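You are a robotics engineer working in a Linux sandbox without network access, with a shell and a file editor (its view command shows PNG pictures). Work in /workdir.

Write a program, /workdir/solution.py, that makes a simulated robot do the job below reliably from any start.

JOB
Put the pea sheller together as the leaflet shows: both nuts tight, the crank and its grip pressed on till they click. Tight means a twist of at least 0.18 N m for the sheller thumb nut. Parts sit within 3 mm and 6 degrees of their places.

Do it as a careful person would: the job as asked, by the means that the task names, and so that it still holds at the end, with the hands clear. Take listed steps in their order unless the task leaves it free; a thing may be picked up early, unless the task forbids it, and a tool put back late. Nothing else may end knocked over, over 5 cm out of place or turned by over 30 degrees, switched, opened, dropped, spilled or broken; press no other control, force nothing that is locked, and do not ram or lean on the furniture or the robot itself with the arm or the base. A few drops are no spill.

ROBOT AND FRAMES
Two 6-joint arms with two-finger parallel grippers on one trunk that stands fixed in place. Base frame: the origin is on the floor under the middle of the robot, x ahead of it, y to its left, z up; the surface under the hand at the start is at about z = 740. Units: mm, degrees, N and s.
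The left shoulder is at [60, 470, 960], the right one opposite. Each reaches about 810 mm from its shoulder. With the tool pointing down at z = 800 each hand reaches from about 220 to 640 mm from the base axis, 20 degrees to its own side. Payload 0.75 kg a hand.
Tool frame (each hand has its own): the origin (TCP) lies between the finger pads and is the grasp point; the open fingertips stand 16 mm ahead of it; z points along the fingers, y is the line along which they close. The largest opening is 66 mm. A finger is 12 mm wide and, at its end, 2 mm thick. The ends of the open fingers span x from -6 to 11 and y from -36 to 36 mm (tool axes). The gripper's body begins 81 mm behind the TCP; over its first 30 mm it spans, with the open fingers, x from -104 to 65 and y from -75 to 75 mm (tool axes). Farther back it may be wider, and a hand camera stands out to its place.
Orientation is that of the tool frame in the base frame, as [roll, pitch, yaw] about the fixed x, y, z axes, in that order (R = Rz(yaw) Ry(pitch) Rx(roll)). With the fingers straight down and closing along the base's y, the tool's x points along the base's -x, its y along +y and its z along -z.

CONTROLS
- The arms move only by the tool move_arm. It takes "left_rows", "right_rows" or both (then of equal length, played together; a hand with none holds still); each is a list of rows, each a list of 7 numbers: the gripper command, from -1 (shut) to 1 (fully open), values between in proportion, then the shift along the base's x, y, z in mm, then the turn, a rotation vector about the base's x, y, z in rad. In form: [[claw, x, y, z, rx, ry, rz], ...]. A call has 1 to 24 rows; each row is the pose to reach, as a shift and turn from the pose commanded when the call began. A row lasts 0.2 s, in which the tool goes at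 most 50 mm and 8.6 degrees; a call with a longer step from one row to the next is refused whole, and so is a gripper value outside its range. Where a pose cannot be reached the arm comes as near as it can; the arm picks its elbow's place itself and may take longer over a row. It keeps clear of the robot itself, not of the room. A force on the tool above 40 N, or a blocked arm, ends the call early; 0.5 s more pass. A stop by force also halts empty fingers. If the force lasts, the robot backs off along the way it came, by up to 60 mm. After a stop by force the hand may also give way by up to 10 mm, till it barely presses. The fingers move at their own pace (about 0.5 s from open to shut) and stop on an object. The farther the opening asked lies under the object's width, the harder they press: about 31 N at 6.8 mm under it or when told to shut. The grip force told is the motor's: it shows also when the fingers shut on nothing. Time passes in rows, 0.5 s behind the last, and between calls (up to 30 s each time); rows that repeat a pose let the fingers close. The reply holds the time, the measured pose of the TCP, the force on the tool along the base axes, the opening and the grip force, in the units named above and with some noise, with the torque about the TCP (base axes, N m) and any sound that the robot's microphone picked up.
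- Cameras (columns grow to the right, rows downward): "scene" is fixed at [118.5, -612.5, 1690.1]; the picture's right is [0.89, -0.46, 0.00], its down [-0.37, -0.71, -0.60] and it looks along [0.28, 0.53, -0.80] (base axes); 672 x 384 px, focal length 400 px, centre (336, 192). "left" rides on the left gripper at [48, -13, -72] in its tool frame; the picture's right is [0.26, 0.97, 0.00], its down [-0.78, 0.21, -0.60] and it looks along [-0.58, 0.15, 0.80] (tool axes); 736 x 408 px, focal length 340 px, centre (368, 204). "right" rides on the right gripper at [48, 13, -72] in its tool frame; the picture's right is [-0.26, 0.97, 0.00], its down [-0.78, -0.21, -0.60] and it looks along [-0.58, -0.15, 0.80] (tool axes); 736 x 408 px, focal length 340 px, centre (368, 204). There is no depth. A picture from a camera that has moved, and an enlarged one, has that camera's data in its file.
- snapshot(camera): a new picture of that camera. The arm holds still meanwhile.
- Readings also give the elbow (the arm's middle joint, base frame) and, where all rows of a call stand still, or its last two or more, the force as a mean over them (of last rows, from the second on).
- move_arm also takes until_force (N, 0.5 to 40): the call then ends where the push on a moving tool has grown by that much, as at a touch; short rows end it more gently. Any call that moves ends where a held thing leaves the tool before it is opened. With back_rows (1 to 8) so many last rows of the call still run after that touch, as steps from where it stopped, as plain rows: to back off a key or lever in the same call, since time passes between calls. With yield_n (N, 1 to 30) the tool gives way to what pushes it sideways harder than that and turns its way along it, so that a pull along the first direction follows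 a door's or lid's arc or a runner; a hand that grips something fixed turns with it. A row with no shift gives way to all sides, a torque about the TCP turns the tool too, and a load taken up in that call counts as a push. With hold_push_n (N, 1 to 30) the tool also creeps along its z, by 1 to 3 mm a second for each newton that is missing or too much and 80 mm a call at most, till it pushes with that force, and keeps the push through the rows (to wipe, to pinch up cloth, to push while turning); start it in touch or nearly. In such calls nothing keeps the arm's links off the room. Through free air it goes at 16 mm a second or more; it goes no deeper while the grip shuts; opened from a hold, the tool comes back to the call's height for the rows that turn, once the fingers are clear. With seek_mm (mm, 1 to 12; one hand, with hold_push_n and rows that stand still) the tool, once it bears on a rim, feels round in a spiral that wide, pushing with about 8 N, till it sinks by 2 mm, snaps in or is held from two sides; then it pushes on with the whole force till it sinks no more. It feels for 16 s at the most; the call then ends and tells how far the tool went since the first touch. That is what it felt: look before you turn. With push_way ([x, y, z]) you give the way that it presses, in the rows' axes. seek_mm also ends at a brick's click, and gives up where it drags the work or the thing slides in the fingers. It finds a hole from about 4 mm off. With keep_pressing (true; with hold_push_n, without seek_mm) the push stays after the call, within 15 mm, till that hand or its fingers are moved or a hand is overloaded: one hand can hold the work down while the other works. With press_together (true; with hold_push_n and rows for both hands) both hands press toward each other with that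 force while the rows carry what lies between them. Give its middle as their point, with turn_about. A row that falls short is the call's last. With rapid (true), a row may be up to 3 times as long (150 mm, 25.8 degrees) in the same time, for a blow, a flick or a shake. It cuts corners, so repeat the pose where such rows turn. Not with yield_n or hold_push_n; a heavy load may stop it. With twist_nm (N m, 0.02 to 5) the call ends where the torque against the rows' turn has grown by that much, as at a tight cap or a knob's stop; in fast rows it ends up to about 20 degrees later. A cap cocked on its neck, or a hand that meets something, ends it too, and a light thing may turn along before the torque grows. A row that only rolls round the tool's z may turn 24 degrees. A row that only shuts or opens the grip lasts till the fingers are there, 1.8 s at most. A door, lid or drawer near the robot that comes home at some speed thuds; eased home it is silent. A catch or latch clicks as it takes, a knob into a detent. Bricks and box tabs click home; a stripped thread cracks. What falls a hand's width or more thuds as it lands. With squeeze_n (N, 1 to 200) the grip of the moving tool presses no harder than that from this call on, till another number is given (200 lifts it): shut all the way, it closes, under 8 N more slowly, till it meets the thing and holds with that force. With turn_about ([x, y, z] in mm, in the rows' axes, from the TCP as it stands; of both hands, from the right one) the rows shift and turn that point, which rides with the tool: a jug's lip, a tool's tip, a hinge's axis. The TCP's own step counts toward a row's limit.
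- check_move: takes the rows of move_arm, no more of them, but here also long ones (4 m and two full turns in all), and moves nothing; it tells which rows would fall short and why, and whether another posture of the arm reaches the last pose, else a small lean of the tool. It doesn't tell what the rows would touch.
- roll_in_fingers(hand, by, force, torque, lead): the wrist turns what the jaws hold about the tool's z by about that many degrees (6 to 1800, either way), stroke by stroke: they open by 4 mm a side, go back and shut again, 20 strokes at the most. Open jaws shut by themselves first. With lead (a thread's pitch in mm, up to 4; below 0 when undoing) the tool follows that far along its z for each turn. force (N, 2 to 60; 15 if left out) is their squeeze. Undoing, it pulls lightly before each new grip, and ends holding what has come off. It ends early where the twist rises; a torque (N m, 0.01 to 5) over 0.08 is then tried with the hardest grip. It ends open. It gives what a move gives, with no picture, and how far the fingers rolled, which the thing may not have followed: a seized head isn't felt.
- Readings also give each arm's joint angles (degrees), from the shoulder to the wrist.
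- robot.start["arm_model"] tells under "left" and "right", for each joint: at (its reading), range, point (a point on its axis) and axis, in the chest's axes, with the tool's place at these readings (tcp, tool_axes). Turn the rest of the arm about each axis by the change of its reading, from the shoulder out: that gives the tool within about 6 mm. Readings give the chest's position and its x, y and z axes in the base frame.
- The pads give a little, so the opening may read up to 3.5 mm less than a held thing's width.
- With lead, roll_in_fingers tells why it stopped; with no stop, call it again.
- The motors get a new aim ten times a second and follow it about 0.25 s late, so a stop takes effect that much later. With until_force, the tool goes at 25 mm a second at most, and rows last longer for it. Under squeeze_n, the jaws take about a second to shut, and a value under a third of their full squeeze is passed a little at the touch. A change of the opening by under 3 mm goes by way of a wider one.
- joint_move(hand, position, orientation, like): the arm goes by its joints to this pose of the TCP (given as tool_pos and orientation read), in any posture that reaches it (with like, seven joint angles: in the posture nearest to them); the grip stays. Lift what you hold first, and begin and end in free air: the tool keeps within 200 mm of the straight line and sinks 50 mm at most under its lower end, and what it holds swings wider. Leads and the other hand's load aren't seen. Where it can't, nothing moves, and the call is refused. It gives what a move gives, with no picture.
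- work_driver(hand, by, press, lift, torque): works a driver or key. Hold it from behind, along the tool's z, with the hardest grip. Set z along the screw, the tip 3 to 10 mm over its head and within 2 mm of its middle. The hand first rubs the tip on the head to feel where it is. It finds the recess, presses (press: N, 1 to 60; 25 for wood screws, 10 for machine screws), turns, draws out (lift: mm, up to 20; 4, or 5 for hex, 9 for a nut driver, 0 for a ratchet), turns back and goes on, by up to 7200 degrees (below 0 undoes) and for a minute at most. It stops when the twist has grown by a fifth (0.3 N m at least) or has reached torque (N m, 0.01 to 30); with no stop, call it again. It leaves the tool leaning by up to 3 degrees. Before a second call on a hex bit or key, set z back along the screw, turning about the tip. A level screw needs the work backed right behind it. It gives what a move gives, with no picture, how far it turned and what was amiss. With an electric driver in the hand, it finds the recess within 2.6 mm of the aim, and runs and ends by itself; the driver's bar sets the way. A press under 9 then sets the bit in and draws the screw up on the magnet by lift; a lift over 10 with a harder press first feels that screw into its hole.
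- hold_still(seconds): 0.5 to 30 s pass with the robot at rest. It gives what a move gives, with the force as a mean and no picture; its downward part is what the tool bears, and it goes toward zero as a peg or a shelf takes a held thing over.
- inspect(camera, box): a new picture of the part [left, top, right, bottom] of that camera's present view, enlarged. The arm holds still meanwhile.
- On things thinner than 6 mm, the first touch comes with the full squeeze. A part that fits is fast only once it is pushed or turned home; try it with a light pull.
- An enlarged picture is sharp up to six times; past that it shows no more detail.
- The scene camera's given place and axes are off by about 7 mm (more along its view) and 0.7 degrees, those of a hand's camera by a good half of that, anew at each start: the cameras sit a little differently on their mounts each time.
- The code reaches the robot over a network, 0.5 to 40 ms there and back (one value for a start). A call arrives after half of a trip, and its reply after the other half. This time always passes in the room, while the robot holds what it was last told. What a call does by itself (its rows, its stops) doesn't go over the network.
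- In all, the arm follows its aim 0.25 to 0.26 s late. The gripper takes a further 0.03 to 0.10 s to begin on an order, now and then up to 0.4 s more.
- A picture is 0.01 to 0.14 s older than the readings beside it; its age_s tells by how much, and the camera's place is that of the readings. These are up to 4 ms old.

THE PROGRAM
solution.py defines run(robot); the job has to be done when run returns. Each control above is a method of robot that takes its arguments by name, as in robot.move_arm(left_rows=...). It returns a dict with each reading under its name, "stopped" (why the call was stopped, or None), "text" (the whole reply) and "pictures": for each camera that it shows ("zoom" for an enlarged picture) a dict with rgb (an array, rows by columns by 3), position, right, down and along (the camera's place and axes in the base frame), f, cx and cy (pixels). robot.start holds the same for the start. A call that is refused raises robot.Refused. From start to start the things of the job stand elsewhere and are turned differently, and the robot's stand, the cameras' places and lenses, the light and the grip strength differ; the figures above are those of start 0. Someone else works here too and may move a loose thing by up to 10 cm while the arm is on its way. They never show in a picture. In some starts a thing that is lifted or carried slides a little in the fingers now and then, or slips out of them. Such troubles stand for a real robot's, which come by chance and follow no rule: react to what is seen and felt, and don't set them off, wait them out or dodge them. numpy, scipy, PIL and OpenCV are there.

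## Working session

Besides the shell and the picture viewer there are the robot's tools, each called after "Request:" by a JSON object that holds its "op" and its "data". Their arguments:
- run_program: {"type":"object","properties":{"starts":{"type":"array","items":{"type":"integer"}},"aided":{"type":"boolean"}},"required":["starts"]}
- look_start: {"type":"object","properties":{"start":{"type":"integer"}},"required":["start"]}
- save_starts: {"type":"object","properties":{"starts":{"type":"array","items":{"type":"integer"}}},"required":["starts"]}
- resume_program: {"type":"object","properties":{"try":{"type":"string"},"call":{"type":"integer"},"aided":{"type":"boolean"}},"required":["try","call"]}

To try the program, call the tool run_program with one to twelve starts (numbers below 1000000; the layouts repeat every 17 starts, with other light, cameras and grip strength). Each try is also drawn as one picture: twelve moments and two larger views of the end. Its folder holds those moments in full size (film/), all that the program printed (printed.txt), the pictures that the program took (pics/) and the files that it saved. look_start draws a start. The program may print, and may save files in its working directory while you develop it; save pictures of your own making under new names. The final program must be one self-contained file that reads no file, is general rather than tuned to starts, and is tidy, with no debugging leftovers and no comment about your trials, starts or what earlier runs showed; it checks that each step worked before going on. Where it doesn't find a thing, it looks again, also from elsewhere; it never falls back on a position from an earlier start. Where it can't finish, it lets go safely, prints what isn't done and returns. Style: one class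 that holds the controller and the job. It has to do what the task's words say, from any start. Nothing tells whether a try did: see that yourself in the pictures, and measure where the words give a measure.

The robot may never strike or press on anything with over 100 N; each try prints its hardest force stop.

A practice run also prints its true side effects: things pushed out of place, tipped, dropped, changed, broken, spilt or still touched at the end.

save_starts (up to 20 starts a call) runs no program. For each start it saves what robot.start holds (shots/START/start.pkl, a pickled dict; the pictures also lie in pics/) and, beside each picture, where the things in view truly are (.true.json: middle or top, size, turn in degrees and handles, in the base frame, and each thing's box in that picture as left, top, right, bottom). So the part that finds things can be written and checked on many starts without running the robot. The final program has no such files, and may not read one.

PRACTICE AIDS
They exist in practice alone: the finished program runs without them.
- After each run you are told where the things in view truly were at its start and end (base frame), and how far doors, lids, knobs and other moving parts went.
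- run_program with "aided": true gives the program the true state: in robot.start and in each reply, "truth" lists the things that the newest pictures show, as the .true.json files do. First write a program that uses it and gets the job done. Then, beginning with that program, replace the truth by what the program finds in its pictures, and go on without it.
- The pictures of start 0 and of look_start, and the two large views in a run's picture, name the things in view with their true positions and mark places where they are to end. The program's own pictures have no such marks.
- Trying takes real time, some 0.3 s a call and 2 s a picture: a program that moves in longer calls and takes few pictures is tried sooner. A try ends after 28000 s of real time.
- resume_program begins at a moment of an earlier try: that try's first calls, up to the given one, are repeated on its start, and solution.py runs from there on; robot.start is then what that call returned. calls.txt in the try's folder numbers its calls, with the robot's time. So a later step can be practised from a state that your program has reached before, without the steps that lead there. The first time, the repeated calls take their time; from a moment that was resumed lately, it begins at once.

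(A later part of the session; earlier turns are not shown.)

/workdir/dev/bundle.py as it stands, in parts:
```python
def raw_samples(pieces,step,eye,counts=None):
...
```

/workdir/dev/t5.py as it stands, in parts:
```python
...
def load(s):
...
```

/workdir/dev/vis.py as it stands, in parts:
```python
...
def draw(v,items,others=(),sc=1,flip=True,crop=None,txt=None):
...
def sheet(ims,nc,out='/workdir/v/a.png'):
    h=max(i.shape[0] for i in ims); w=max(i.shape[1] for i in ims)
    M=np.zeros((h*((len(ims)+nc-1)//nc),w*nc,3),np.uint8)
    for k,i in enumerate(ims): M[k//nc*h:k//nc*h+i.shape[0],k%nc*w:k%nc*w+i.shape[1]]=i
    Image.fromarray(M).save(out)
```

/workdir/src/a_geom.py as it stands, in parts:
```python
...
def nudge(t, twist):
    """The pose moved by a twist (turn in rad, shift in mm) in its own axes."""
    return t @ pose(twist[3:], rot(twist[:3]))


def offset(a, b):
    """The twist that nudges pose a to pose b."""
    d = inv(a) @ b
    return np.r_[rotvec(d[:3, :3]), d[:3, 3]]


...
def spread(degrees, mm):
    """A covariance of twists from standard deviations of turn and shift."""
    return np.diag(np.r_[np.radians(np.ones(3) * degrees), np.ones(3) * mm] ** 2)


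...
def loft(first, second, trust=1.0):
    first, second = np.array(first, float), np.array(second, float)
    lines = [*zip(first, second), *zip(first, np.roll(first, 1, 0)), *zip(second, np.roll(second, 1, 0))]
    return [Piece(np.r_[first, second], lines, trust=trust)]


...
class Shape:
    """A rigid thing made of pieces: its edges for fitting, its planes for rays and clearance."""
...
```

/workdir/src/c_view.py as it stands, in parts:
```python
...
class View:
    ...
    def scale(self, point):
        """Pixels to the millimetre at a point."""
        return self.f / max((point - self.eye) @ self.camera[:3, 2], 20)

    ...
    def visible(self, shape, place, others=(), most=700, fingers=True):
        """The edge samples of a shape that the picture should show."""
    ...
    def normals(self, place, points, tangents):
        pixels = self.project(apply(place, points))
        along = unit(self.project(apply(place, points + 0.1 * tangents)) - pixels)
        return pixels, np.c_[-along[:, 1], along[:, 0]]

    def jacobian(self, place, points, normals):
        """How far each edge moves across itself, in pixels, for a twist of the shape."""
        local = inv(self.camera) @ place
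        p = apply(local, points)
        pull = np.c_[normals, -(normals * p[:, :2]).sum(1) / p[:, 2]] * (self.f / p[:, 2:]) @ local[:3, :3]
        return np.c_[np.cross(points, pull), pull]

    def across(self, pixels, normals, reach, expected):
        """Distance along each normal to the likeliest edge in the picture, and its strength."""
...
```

View /workdir/v/a.png

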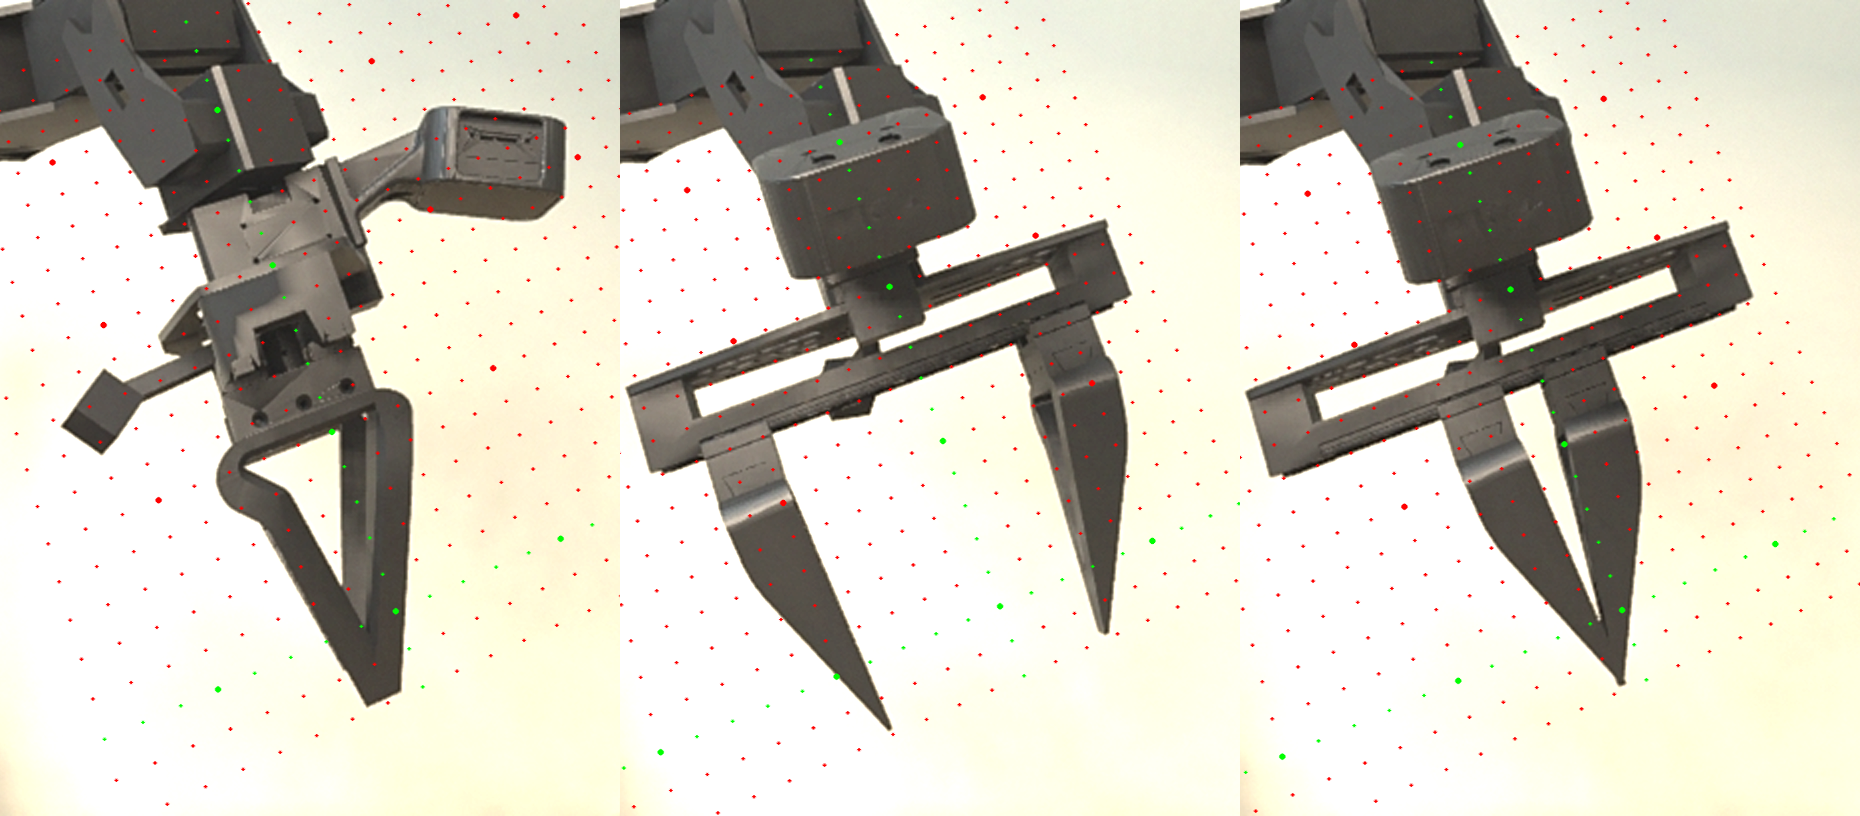

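View /workdir/v/b.png

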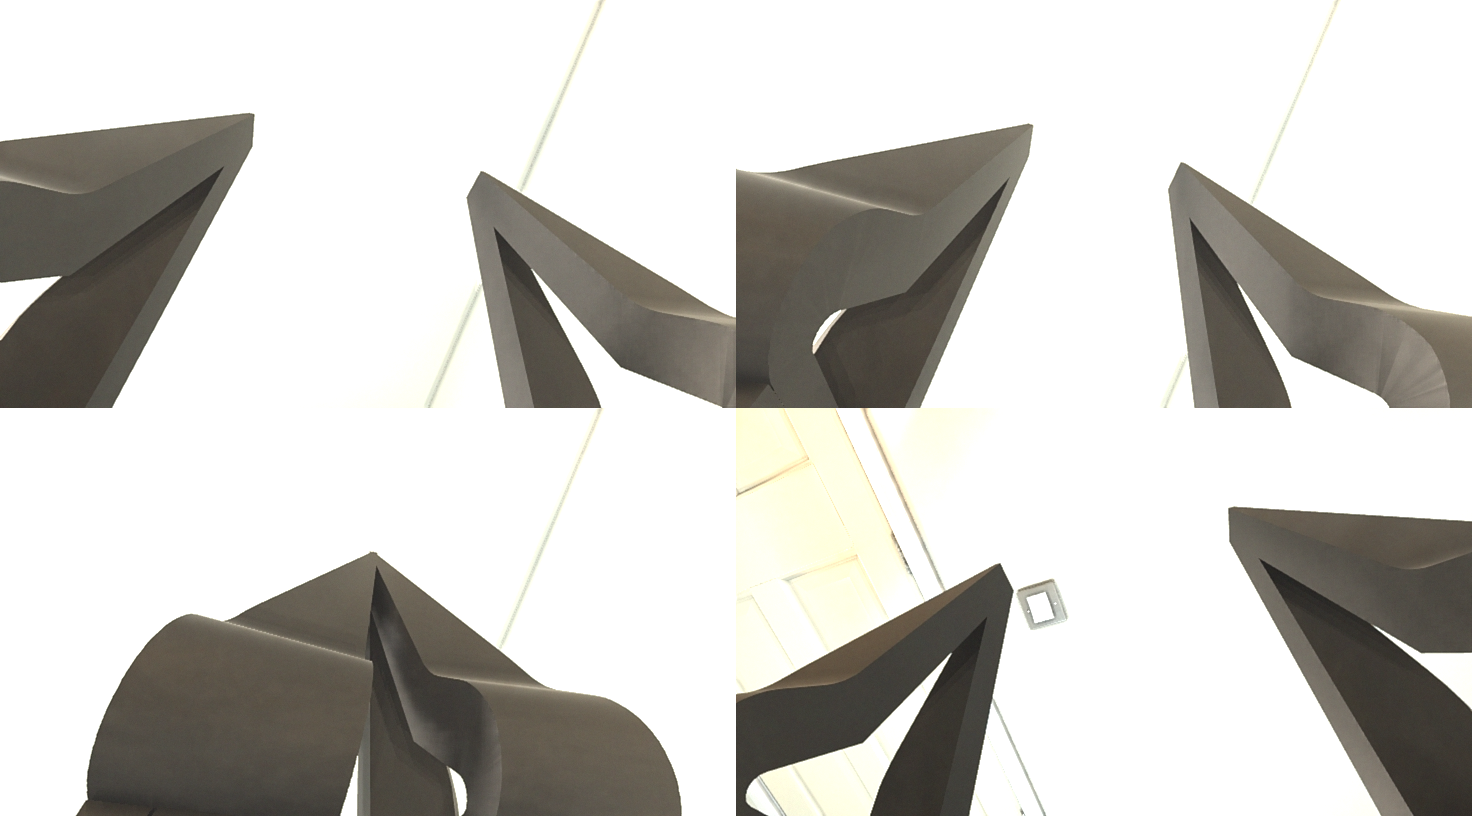

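```bash
cd /workdir; cat > dev/t6.py <<'E'
__name__='x'; exec(open('dev/t5.py').read())
def fing(p,w):
    P=[]
    for s in(-1,1):
        def sec(z,x0,x1):
            d=p['zt']-z; a=w/2+p['y0']+p['si']*d/100; b=w/2+p['y0']+p['t0']+p['so']*d/100
            return [(x0,s*a,z),(x1,s*a,z),(x1,s*b,z),(x0,s*b,z)]
        xf=lambda z:p['xf']+p['af']*(p['zt']-z)/100; xr=lambda z:p['xr']-p['ar']*(p['zt']-z)/100
        za=p['za']; zk=-30
        P+=loft(sec(p['zt'],xr(p['zt']),xf(p['zt'])),sec(za,xr(za),xf(za)))
        P+=loft(sec(za,p['xa'],xf(za)),sec(zk,p['xfi'],xf(zk)))
        P+=loft(sec(za,xr(za),p['xa']),sec(zk,xr(zk),p['xri']))
        for q in P[-3:]:
            q.lines=q.lines[:8] if q is P[-3] else q.lines[:4]
    return P
p=dict(zt=16.5,y0=0,si=9,t0=1,so=40,xf=7,af=28,xr=-3,ar=27,za=0,xa=2,xfi=11,xri=-8)
D=load(12)+load(29)
# multi-width bundle: loop with per-view shapes
def mb(p,free,Ts,widths,cov):
    p0=dict(p); K=np.linalg.inv(cov)
    for wmm in widths:
        H=np.eye(len(free))/9; g=np.array([(p0[k]-p[k])/9 for k in free]); keep=[]; sc=[]
        for i,(v,T0,w,tag) in enumerate(D):
            T=Ts[i]; pcs=fing(p,w); S=Shape(pcs,1); base,cn=raw_samples(pcs,1,None)
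            Dm=np.stack([(raw_samples(fing({**p,k:p[k]+.01},w),1,None,cn)[0]-base)/.01 for k in free],-1)
            P,t,tr=v.visible(S,T,[(Shape(sum([box((14,29),(s*(w/2+6),s*(w/2+22)),(-60,-38)) for s in(-1,1)],[])),T)]); Dk=Dm[cKDTree(base).query(P)[1]]
            px,n=v.normals(T,P,t); s=v.scale(T[:3,3]); width=max(wmm*s,.7)
            gap,st=v.across(px,n,int(2.5*width)+1,1.3*width); J=v.jacobian(T,P,n); Jp=np.einsum('ni,nik->nk',J[:,3:],Dk)
            W=st/(1+(gap/width)**2)**2/width**2*.3; sc.append((st*np.exp(-.5*gap**2)).mean())
            A=(J.T*W)@J+K; Bm=(J.T*W)@Jp; a=J.T@(W*gap)+K@offset(T,T0); Ai=np.linalg.inv(A)
            H+=(Jp.T*W)@Jp-Bm.T@Ai@Bm; g+=Jp.T@(W*gap)-Bm.T@Ai@a; keep.append((Ai,Bm,a))
        d=np.linalg.solve(H,g)*1.2
        for k,x in zip(free,d): p[k]+=x
        for i,kp in enumerate(keep): Ts[i]=nudge(Ts[i],kp[0]@(kp[2]-kp[1]@d))
    print(np.array(sc)); print(' '.join('%s=%.2f'%(k,p[k]) for k in free))
Ts=[d[1] for d in D]
mb(p,list(p),Ts,[1.5]*5+[.8]*5+[.4]*5+[.2]*5,spread(.5,.8))
for (v,T0,w,tag),T in zip(D,Ts):
    if tag=='own' and w>30: print(round(w),offset(T0,T)*[57,57,57,1,1,1])
for d in D: d[0].rgb=np.clip(d[0].rgb*2.,0,255).astype(np.uint8)
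sheet([draw(D[k][0],[(Shape(fing(p,D[k][2]),1),Ts[k])],flip=False) for k in (0,2,4,8)],2)
E
OMP_NUM_THREADS=1 python3 dev/t6.py
```

```text
12 left [  0.26  -0.78  -0.58  51.09   0.97   0.21   0.15 -11.93   0.    -0.6    0.8  -71.3 ]
12 right [ -0.26  -0.78  -0.57  46.35   0.97  -0.2   -0.16   9.61   0.01  -0.59   0.8  -72.97]
29 left [  0.26  -0.78  -0.58  46.31   0.97   0.2    0.15 -13.76  -0.    -0.6    0.8  -73.89]
29 right [ -0.26  -0.77  -0.58  44.56   0.97  -0.21  -0.15  16.52  -0.    -0.6    0.8  -68.14]
[0.72 0.71 0.69 0.4  0.74 0.72 0.69 0.5  0.08 0.15 0.17 0.19 0.34 0.33 0.11 0.13 0.17 0.76 0.75 0.73 0.51 0.74 0.74 0.64 0.47 0.4  0.21 0.23 0.22 0.16 0.34 0.16 0.12
 0.18]
zt=15.03 y0=-0.34 si=9.75 t0=-0.05 so=40.83 xf=9.80 af=21.40 xr=-0.50 ar=34.81 za=-2.43 xa=3.27 xfi=8.85 xri=-6.33
66 [-0.09  0.13  0.52  0.4   0.36 -0.1 ]
43 [-0.14  0.    0.67  0.77  0.18 -0.63]
66 [-0.01  0.21  0.28 -1.31 -0.58  0.76]
43 [ 0.11  0.12  0.15 -1.07 -0.32 -0.36]
66 [ 0.03  0.01 -0.05 -0.11 -1.98  1.84]
43 [-0.01 -0.05  0.08 -0.09 -2.    1.95]
66 [ 0.06  0.07 -0.37 -1.47  0.42  1.04]
43 [ 0.15 -0.08 -0.56 -1.43  0.38  0.51]
```

View /workdir/v/a.png

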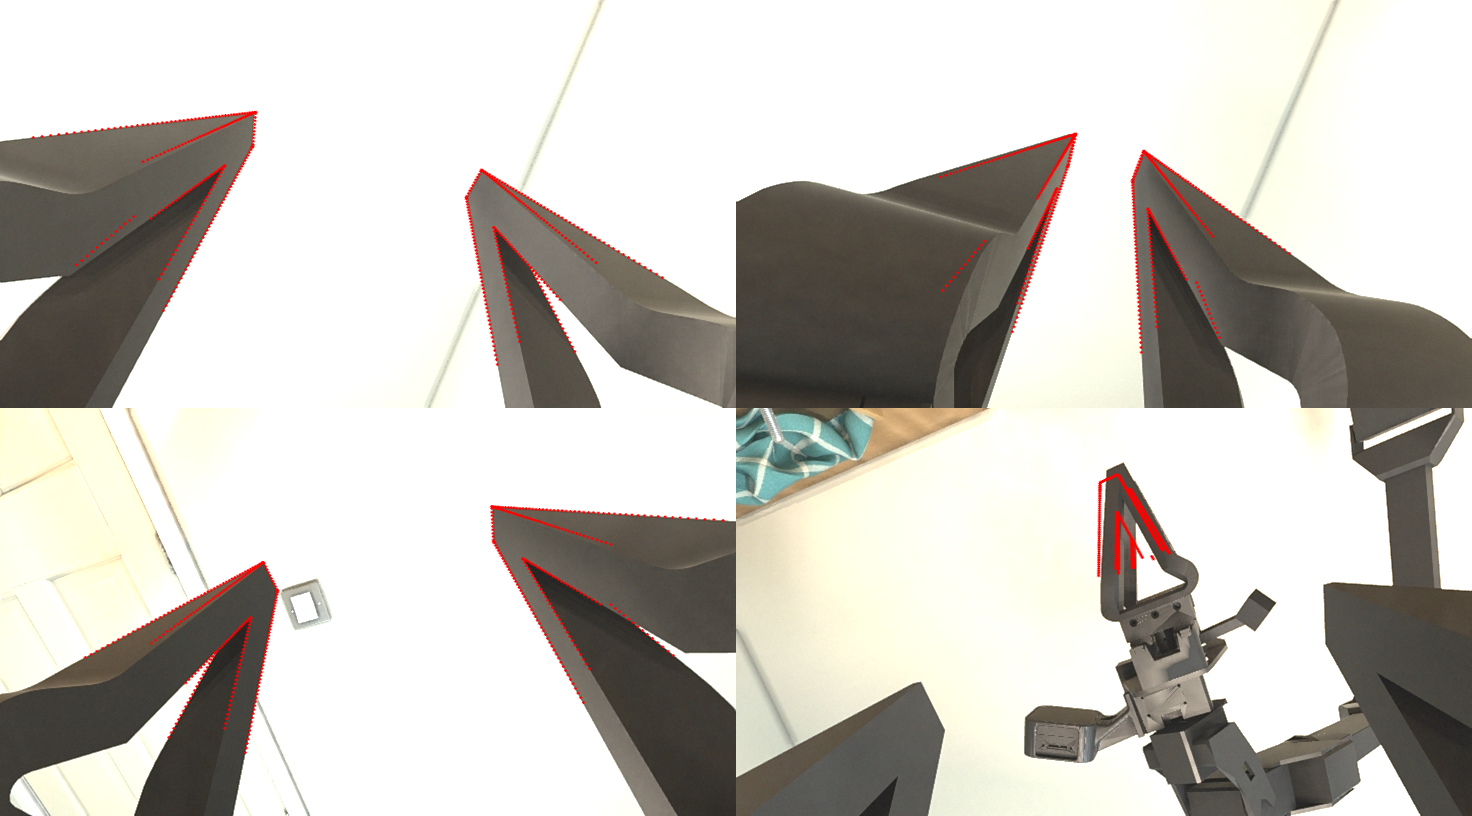

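```bash
cd /workdir && ls . dev src runs && wc -l src/* dev/*.py
```

```text
.:
dev
pics
runs
shots
solution.py
src
start0
tab.py
v

dev:
bundle.py
cal_fit.pkl
crop.py
e1.py
frame_fit.pkl
kin.py
lib0.py
mont.py
shapes_p.py
t1.py
t2.py
t3.py
t4.py
t5.py
t6.py
vis.py

runs:
002_start1
003_start1
004_start1
005_start1
006_start1
007_start1
008_start12
008_start29
009_start12
009_start29
010_start12

src:
a_geom.py
c_view.py
  226 src/a_geom.py
  159 src/c_view.py
   50 dev/bundle.py
   12 dev/crop.py
   28 dev/e1.py
   21 dev/kin.py
   64 dev/lib0.py
   11 dev/mont.py
   15 dev/shapes_p.py
   16 dev/t1.py
   21 dev/t2.py
   28 dev/t3.py
   10 dev/t4.py
   32 dev/t5.py
   41 dev/t6.py
   22 dev/vis.py
  756 total
```

```bash
cd /workdir && cat src/a_geom.py src/c_view.py
```

```text
"""Assembles the pea sheller with two arms, guided by the hand cameras.

The parts are described as solids.  Their poses are measured by fitting the
solids' edges to the pictures, and every part is set against the frame as the
same camera sees it, so the arms' own errors drop out.
"""
import itertools

import cv2
import numpy as np
from scipy.spatial import ConvexHull
from scipy.spatial.transform import Rotation

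X, Y, Z = np.eye(3)


# ---------------------------------------------------------------- rigid motions

def unit(v):
    v = np.asarray(v, float)
    return v / np.maximum(np.linalg.norm(v, axis=-1, keepdims=True), 1e-12)


def rot(vector):
    return cv2.Rodrigues(np.asarray(vector, float))[0]


def rotvec(matrix):
    return Rotation.from_matrix(matrix).as_rotvec()


def turn(axis, degrees):
    return rot(unit(axis) * np.radians(degrees))


def pose(position=(0, 0, 0), rotation=None):
    result = np.eye(4)
    result[:3, 3] = position
    if rotation is not None:
        result[:3, :3] = rotation
    return result


def spin(axis, degrees):
    return pose(rotation=turn(axis, degrees))


def inv(t):
    return pose(-t[:3, :3].T @ t[:3, 3], t[:3, :3].T)


def apply(t, points):
    return np.asarray(points, float) @ t[:3, :3].T + t[:3, 3]


def shifted(t, shift):
    return pose(t[:3, 3] + shift, t[:3, :3])


def nudge(t, twist):
    """The pose moved by a twist (turn in rad, shift in mm) in its own axes."""
    return t @ pose(twist[3:], rot(twist[:3]))


def offset(a, b):
    """The twist that nudges pose a to pose b."""
    d = inv(a) @ b
    return np.r_[rotvec(d[:3, :3]), d[:3, 3]]


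def skew(v):
    return np.array([[0, -v[2], v[1]], [v[2], 0, -v[0]], [-v[1], v[0], 0.]])


def adjoint(t):
    """Takes a twist in the axes of t to the axes in which t is given."""
    r = t[:3, :3]
    return np.block([[r, np.zeros((3, 3))], [skew(t[:3, 3]) @ r, r]])


def angle(a, b):
    return float(np.degrees(np.arccos(np.clip(unit(a) @ unit(b), -1, 1))))


def swing(a, b):
    """The shortest rotation that takes direction a to direction b."""
    return turn(np.cross(a, b), angle(a, b))


def heading(v):
    return float(np.degrees(np.arctan2(v[1], v[0])))


def orthonormal(m):
    u, _, vt = np.linalg.svd(m)
    return u @ vt


def spread(degrees, mm):
    """A covariance of twists from standard deviations of turn and shift."""
    return np.diag(np.r_[np.radians(np.ones(3) * degrees), np.ones(3) * mm] ** 2)


# ---------------------------------------------------------------- solids

class Piece:
    """A convex solid with the straight edges, circles and cones that outline it."""

    def __init__(self, corners, lines=(), circles=(), cones=(), solid=True, trust=1.0):
        self.corners = np.array(corners, float)
        self.lines, self.circles, self.cones = list(lines), list(circles), list(cones)
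        self.solid, self.trust = solid, trust


def loft(first, second, trust=1.0):
    first, second = np.array(first, float), np.array(second, float)
    lines = [*zip(first, second), *zip(first, np.roll(first, 1, 0)), *zip(second, np.roll(second, 1, 0))]
    return [Piece(np.r_[first, second], lines, trust=trust)]


def slab(x, outline, trust=1.0):
    """An outline in y and z, drawn out along x."""
    return loft(*([(end, y, z) for y, z in outline] for end in x), trust=trust)


def box(x, y, z, trust=1.0):
    return slab(x, [(y[0], z[0]), (y[1], z[0]), (y[1], z[1]), (y[0], z[1])], trust)


def ring(centre, axis, radius, count):
    u = unit(np.cross(axis, X if abs(axis[0]) < 0.9 else Y))
    v = np.cross(axis, u)
    a = np.arange(count)[:, None] * 2 * np.pi / count
    return centre + radius * (np.cos(a) * u + np.sin(a) * v), np.cos(a) * v - np.sin(a) * u


def lathe(origin, axis, profile, trust=1.0):
    """A convex turned solid from (radius, height) pairs."""
    stations = [(np.array(origin, float) + axis * h, r) for r, h in profile]
    corners = np.vstack([ring(c, axis, r, 12)[0] for c, r in stations])
    return [Piece(corners, circles=[(c, axis, r) for c, r in stations],
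                  cones=[(*a, *b) for a, b in zip(stations, stations[1:])], trust=trust)]


def rim(centre, axis, radius, trust=1.0):
    """The mouth of a hole."""
    return [Piece([centre], circles=[(np.array(centre, float), axis, radius)], solid=False, trust=trust)]


class Shape:
    """A rigid thing made of pieces: its edges for fitting, its planes for rays and clearance."""

    def __init__(self, pieces, step=2.0):
        self.step = step
        self.pieces = pieces
        self.solids = [p for p in pieces if p.solid]
        planes = [np.unique(ConvexHull(p.corners).equations.round(4), axis=0) for p in self.solids]
        self.starts = np.cumsum([0] + [len(p) for p in planes[:-1]])
        self.planes = np.vstack(planes).astype(np.float32)
        self.corners = np.vstack([p.corners for p in self.solids])
        self.low, self.high = self.corners.min(0), self.corners.max(0)
        self.centre = (self.low + self.high) / 2
        self.radius = np.linalg.norm(self.corners - self.centre, axis=1).max()
        self.points, self.tangents, self.trust = self._creases()

    def _along(self, a, b):
        count = max(1, int(np.linalg.norm(b - a) / self.step))
        share = (np.arange(count)[:, None] + 0.5) / count
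        return a + share * (b - a), np.tile(unit(b - a), (count, 1))

    def _creases(self):
        rows = []
        for piece in self.pieces:
            for a, b in piece.lines:
                points, tangents = self._along(a, b)
                u = unit(np.cross(tangents[0], [0.31, 0.53, 0.79]))
                around = np.arange(16)[:, None] * np.pi / 8
                probes = points[:, None] + 0.3 * (np.cos(around) * u + np.sin(around) * np.cross(tangents[0], u))
                inside = (self.distance(probes.reshape(-1, 3)) < 0).reshape(-1, 16).sum(1)
                real = (inside < 16) & (inside != 8)
                rows.append(np.c_[points, tangents, np.full(len(points), piece.trust)][real])
            for centre, axis, radius in piece.circles:
                points, tangents = ring(centre, axis, radius, max(10, int(2 * np.pi * radius / self.step)))
                real = self.distance(points) > -0.2
                rows.append(np.c_[points, tangents, np.full(len(points), piece.trust)][real])
        rows = np.vstack(rows)
        rows = rows[np.sort(np.unique(rows[:, :3].round(1), axis=0, return_index=True)[1])]
        return rows[:, :3], rows[:, 3:6], rows[:, 6]

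    def edges(self, eye):
        """Points, tangents and trust of the creases, and of round outlines as seen from eye."""
        rows = [(self.points, self.tangents, self.trust)]
        for piece in self.pieces:
            for a, ra, b, rb in piece.cones:
                axis, length = unit(b - a), np.linalg.norm(b - a)
                height = (eye - a) @ axis
                side = eye - a - height * axis
                cos = (ra + (rb - ra) * height / length) / max(np.linalg.norm(side), 1e-6)
                if abs(cos) < 0.98 and length > 0.8 * self.step:
                    for sign in (-1, 1):
                        out = cos * unit(side) + sign * np.sqrt(1 - cos * cos) * np.cross(axis, unit(side))
                        points, tangents = self._along(a + ra * out, b + rb * out)
                        rows.append((points, tangents, np.full(len(points), 1.5 * piece.trust)))
        return [np.concatenate(column) for column in zip(*rows)]

    def distance(self, points):
        """A lower bound of each point's distance from the shape, below zero inside."""
        heights = np.asarray(points, np.float32) @ self.planes[:, :3].T + self.planes[:, 3]
        return np.maximum.reduceat(heights, self.starts, axis=1).min(1)

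    def hides(self, eye, points, grow=-0.15):
        """Which of the points the shape, grown by that much, hides from eye."""
        rays = points - eye
        share = np.clip(rays @ (self.centre - eye) / (rays * rays).sum(1), 0, 1)
        near = np.linalg.norm(eye + share[:, None] * rays - self.centre, axis=1) < self.radius + 2 * abs(grow)
        hidden = np.zeros(len(points), bool)
        if near.any():
            rate = rays[near].astype(np.float32) @ self.planes[:, :3].T
            rate[np.abs(rate) < 1e-7] = 1e-7
            at = (grow - self.planes[:, :3] @ eye - self.planes[:, 3]).astype(np.float32) / rate
            enter = np.maximum.reduceat(np.where(rate < 0, at, 0), self.starts, axis=1)
            leave = np.minimum.reduceat(np.where(rate > 0, at, 1), self.starts, axis=1)
            hidden[near] = (np.maximum(enter, 0) < np.minimum(leave, 1)).any(1)
        return hidden


# ---------------------------------------------------------------- pictures

class Fit:
    """A fitted pose, what the picture tells about it, and how well the edges agreed."""

    def __init__(self, place, information=None, score=0.0, count=0):
        self.pose, self.score, self.count = place, score, count
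        self.information = np.zeros((6, 6)) if information is None else information


class View:
    """One picture with the pose of its camera; finds shapes in it by their edges."""

    def __init__(self, picture, camera):
        self.rgb = np.asarray(picture["rgb"])
        self.f, self.middle = picture["f"], np.array([picture["cx"], picture["cy"]]) - 0.5
        self.camera = camera
        self.size = np.array(self.rgb.shape[1::-1])
        self.tone = cv2.GaussianBlur(self._tones(self.rgb), (0, 0), 0.8)
        self.fingers = []
        self._levels = {}

    @staticmethod
    def _tones(rgb):
        """Log brightness and two stretched colour differences, so that shadows count for little."""
        r, g, b = np.log(rgb.astype(np.float32) + 12).transpose(2, 0, 1)
        return np.dstack([(r + g + b) / 3, 1.5 * (r - g), 1.5 * (g - b)])

    @property
    def eye(self):
        return self.camera[:3, 3]

    def project(self, points):
        p = apply(inv(self.camera), points)
        return self.middle + self.f * p[..., :2] / np.maximum(p[..., 2:], 1)

    def ray(self, pixel):
        return unit(self.camera[:3, :3] @ np.r_[(np.asarray(pixel) - self.middle) / self.f, 1])

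    def on_level(self, pixel, height):
        ray = self.ray(pixel)
        return self.eye + ray * (height - self.eye[2]) / min(ray[2], -0.05)

    def scale(self, point):
        """Pixels to the millimetre at a point."""
        return self.f / max((point - self.eye) @ self.camera[:3, 2], 20)

    def unhidden(self, points, others, fingers=True):
        seen = np.ones(len(points), bool)
        for bodies, grow in ((others, -0.15), (self.fingers if fingers else (), 0.4)):
            for shape, place in bodies:
                back = inv(place)
                seen[seen] = ~shape.hides(apply(back, self.eye), apply(back, points[seen]), grow)
        return seen

    def visible(self, shape, place, others=(), most=700, fingers=True):
        """The edge samples of a shape that the picture should show."""
        eye = apply(inv(place), self.eye)
        points, tangents, trust = shape.edges(eye)
        pixels = self.project(apply(place, points))
        keep = np.flatnonzero(((pixels > 3) & (pixels < self.size - 4)).all(1))
        keep = keep[::1 + len(keep) // (3 * most)]
        keep = keep[~shape.hides(eye, points[keep])]
        keep = keep[self.unhidden(apply(place, points[keep]), others, fingers)]
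        keep = keep[np.abs((unit(points[keep] - eye) * tangents[keep]).sum(1)) < 0.98]
        keep = keep[::1 + len(keep) // most]
        return points[keep], tangents[keep], trust[keep]

    def normals(self, place, points, tangents):
        pixels = self.project(apply(place, points))
        along = unit(self.project(apply(place, points + 0.1 * tangents)) - pixels)
        return pixels, np.c_[-along[:, 1], along[:, 0]]

    def jacobian(self, place, points, normals):
        """How far each edge moves across itself, in pixels, for a twist of the shape."""
        local = inv(self.camera) @ place
        p = apply(local, points)
        pull = np.c_[normals, -(normals * p[:, :2]).sum(1) / p[:, 2]] * (self.f / p[:, 2:]) @ local[:3, :3]
        return np.c_[np.cross(points, pull), pull]

    def across(self, pixels, normals, reach, expected):
        """Distance along each normal to the likeliest edge in the picture, and its strength."""
        steps = np.arange(-reach - 2, reach + 3, dtype=np.float32)
        line = pixels[:, None] + steps[None, :, None] * normals[:, None]
        along = np.c_[normals[:, 1], -normals[:, 0]][:, None]
        tones = sum(cv2.remap(self.tone, (line + k * along).astype(np.float32), None, cv2.INTER_LINEAR,
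                              borderMode=cv2.BORDER_REPLICATE) for k in (-1.5, 0, 1.5)) / 3
        slope = np.linalg.norm(tones[:, 2:] - tones[:, :-2], axis=2)
        left, mid, right = slope[:, :-2], slope[:, 1:-1], slope[:, 2:]
        strength = np.where((mid >= left) & (mid > right), mid ** 2 / (mid ** 2 + 0.09 ** 2), 0)
        best = (strength * np.exp(-0.5 * (steps[2:-2] / expected) ** 2)).argmax(1)
        row = np.arange(len(best))
        a, b, c = left[row, best], mid[row, best], right[row, best]
        fine = np.clip(0.5 * (a - c) / np.minimum(a - 2 * b + c, -1e-6), -0.5, 0.5)
        return best - reach + fine, strength[row, best]

    def _oriented(self, level):
        """Edge strength in eight directions, in the picture shrunk level times."""
        if level not in self._levels:
            tone = cv2.resize(self.tone, None, fx=1 / level, fy=1 / level, interpolation=cv2.INTER_AREA)
            gx, gy = (cv2.Sobel(tone, cv2.CV_32F, *d) / 4 for d in ((1, 0), (0, 1)))
            xx, yy, xy = (gx * gx).sum(2), (gy * gy).sum(2), (gx * gy).sum(2)
            energy = xx + yy + 0.1 ** 2
            maps = []
            for a in np.arange(8) * np.pi / 8:
                part = np.maximum((xx - yy) * np.cos(2 * a) + 2 * xy * np.sin(2 * a), 0) / energy
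                maps.append(cv2.GaussianBlur(part * part, (0, 0), 0.7))
            self._levels[level] = np.array(maps)
        return self._levels[level]

    def slide(self, shape, place, reach, others=(), most=250):
        """Shifts a shape across the picture, by up to reach mm, to where its edges agree best."""
        centre = apply(place, shape.centre)
        scale = self.scale(centre)
        level = int(np.clip(round(min(reach * scale / 14, shape.radius * scale / 14)), 1, 6))
        points, tangents, trust = self.visible(shape, place, others, most)
        if len(points) < 8:
            return place, 0.0
        pixels, normals = self.normals(place, points, tangents)
        maps, n = self._oriented(level), int(np.ceil(reach * scale / level))
        spots = np.round((pixels + 0.5) / level - 0.5).astype(int)
        bins = np.round(np.arctan2(normals[:, 1], normals[:, 0]) * 8 / np.pi).astype(int) % 8
        span = np.arange(-n, n + 1)
        rows = np.clip(spots[:, 1, None] + span, 0, maps.shape[1] - 1)
        columns = np.clip(spots[:, 0, None] + span, 0, maps.shape[2] - 1)
        votes = np.tensordot(trust / trust.sum(), maps[bins[:, None, None], rows[:, :, None], columns[:, None]], 1)
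        votes *= 1 - 0.1 * (span[:, None] ** 2 + span ** 2) / n ** 2
        row, column = np.unravel_index(votes.argmax(), votes.shape)
        target = self.project(centre) + level * np.array([span[column], span[row]])
        swung = swing(centre - self.eye, self.ray(target))
        return shifted(place, swung @ (centre - self.eye) + self.eye - centre), float(votes.max())

    def fit(self, shape, place, covariance, others=(), prior=None, reach=2.5, rounds=9, fingers=True):
        """Refines a pose whose edges lie within reach mm; covariance tells how sure the prior is."""
        prior = place if prior is None else prior
        stiffness = np.linalg.inv(covariance)
        scale = self.scale(apply(place, shape.centre))
        noise = np.hypot(0.5, 0.12 * scale)
        widths = np.geomspace(max(reach * scale / 2, 2 * noise), 1.5 * noise, rounds)
        for k, width in enumerate(widths):
            if k % 3 == 0:
                points, tangents, trust = self.visible(shape, place, others, fingers=fingers)
                if len(points) < 10:
                    return Fit(place)
            pixels, normals = self.normals(place, points, tangents)
            gaps, strength = self.across(pixels, normals, int(2.5 * width) + 1, 1.3 * width)
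            jacobian = self.jacobian(place, points, normals)
            pull, twist = offset(place, prior), np.zeros(6)
            share = min(1.0, 40 / len(points)) / noise ** 2
            for _ in range(3):
                weights = trust * strength / (1 + ((gaps - jacobian @ twist) / width) ** 2) ** 2
                information = share * (jacobian.T * weights) @ jacobian
                twist = np.linalg.solve(information + stiffness,
                                        share * jacobian.T @ (weights * gaps) + stiffness @ pull)
            place = nudge(place, twist)
        agree = strength * np.exp(-0.5 * ((gaps - jacobian @ twist) / (1.5 * noise)) ** 2)
        return Fit(place, information, float(trust @ agree / trust.sum()), len(points))
```

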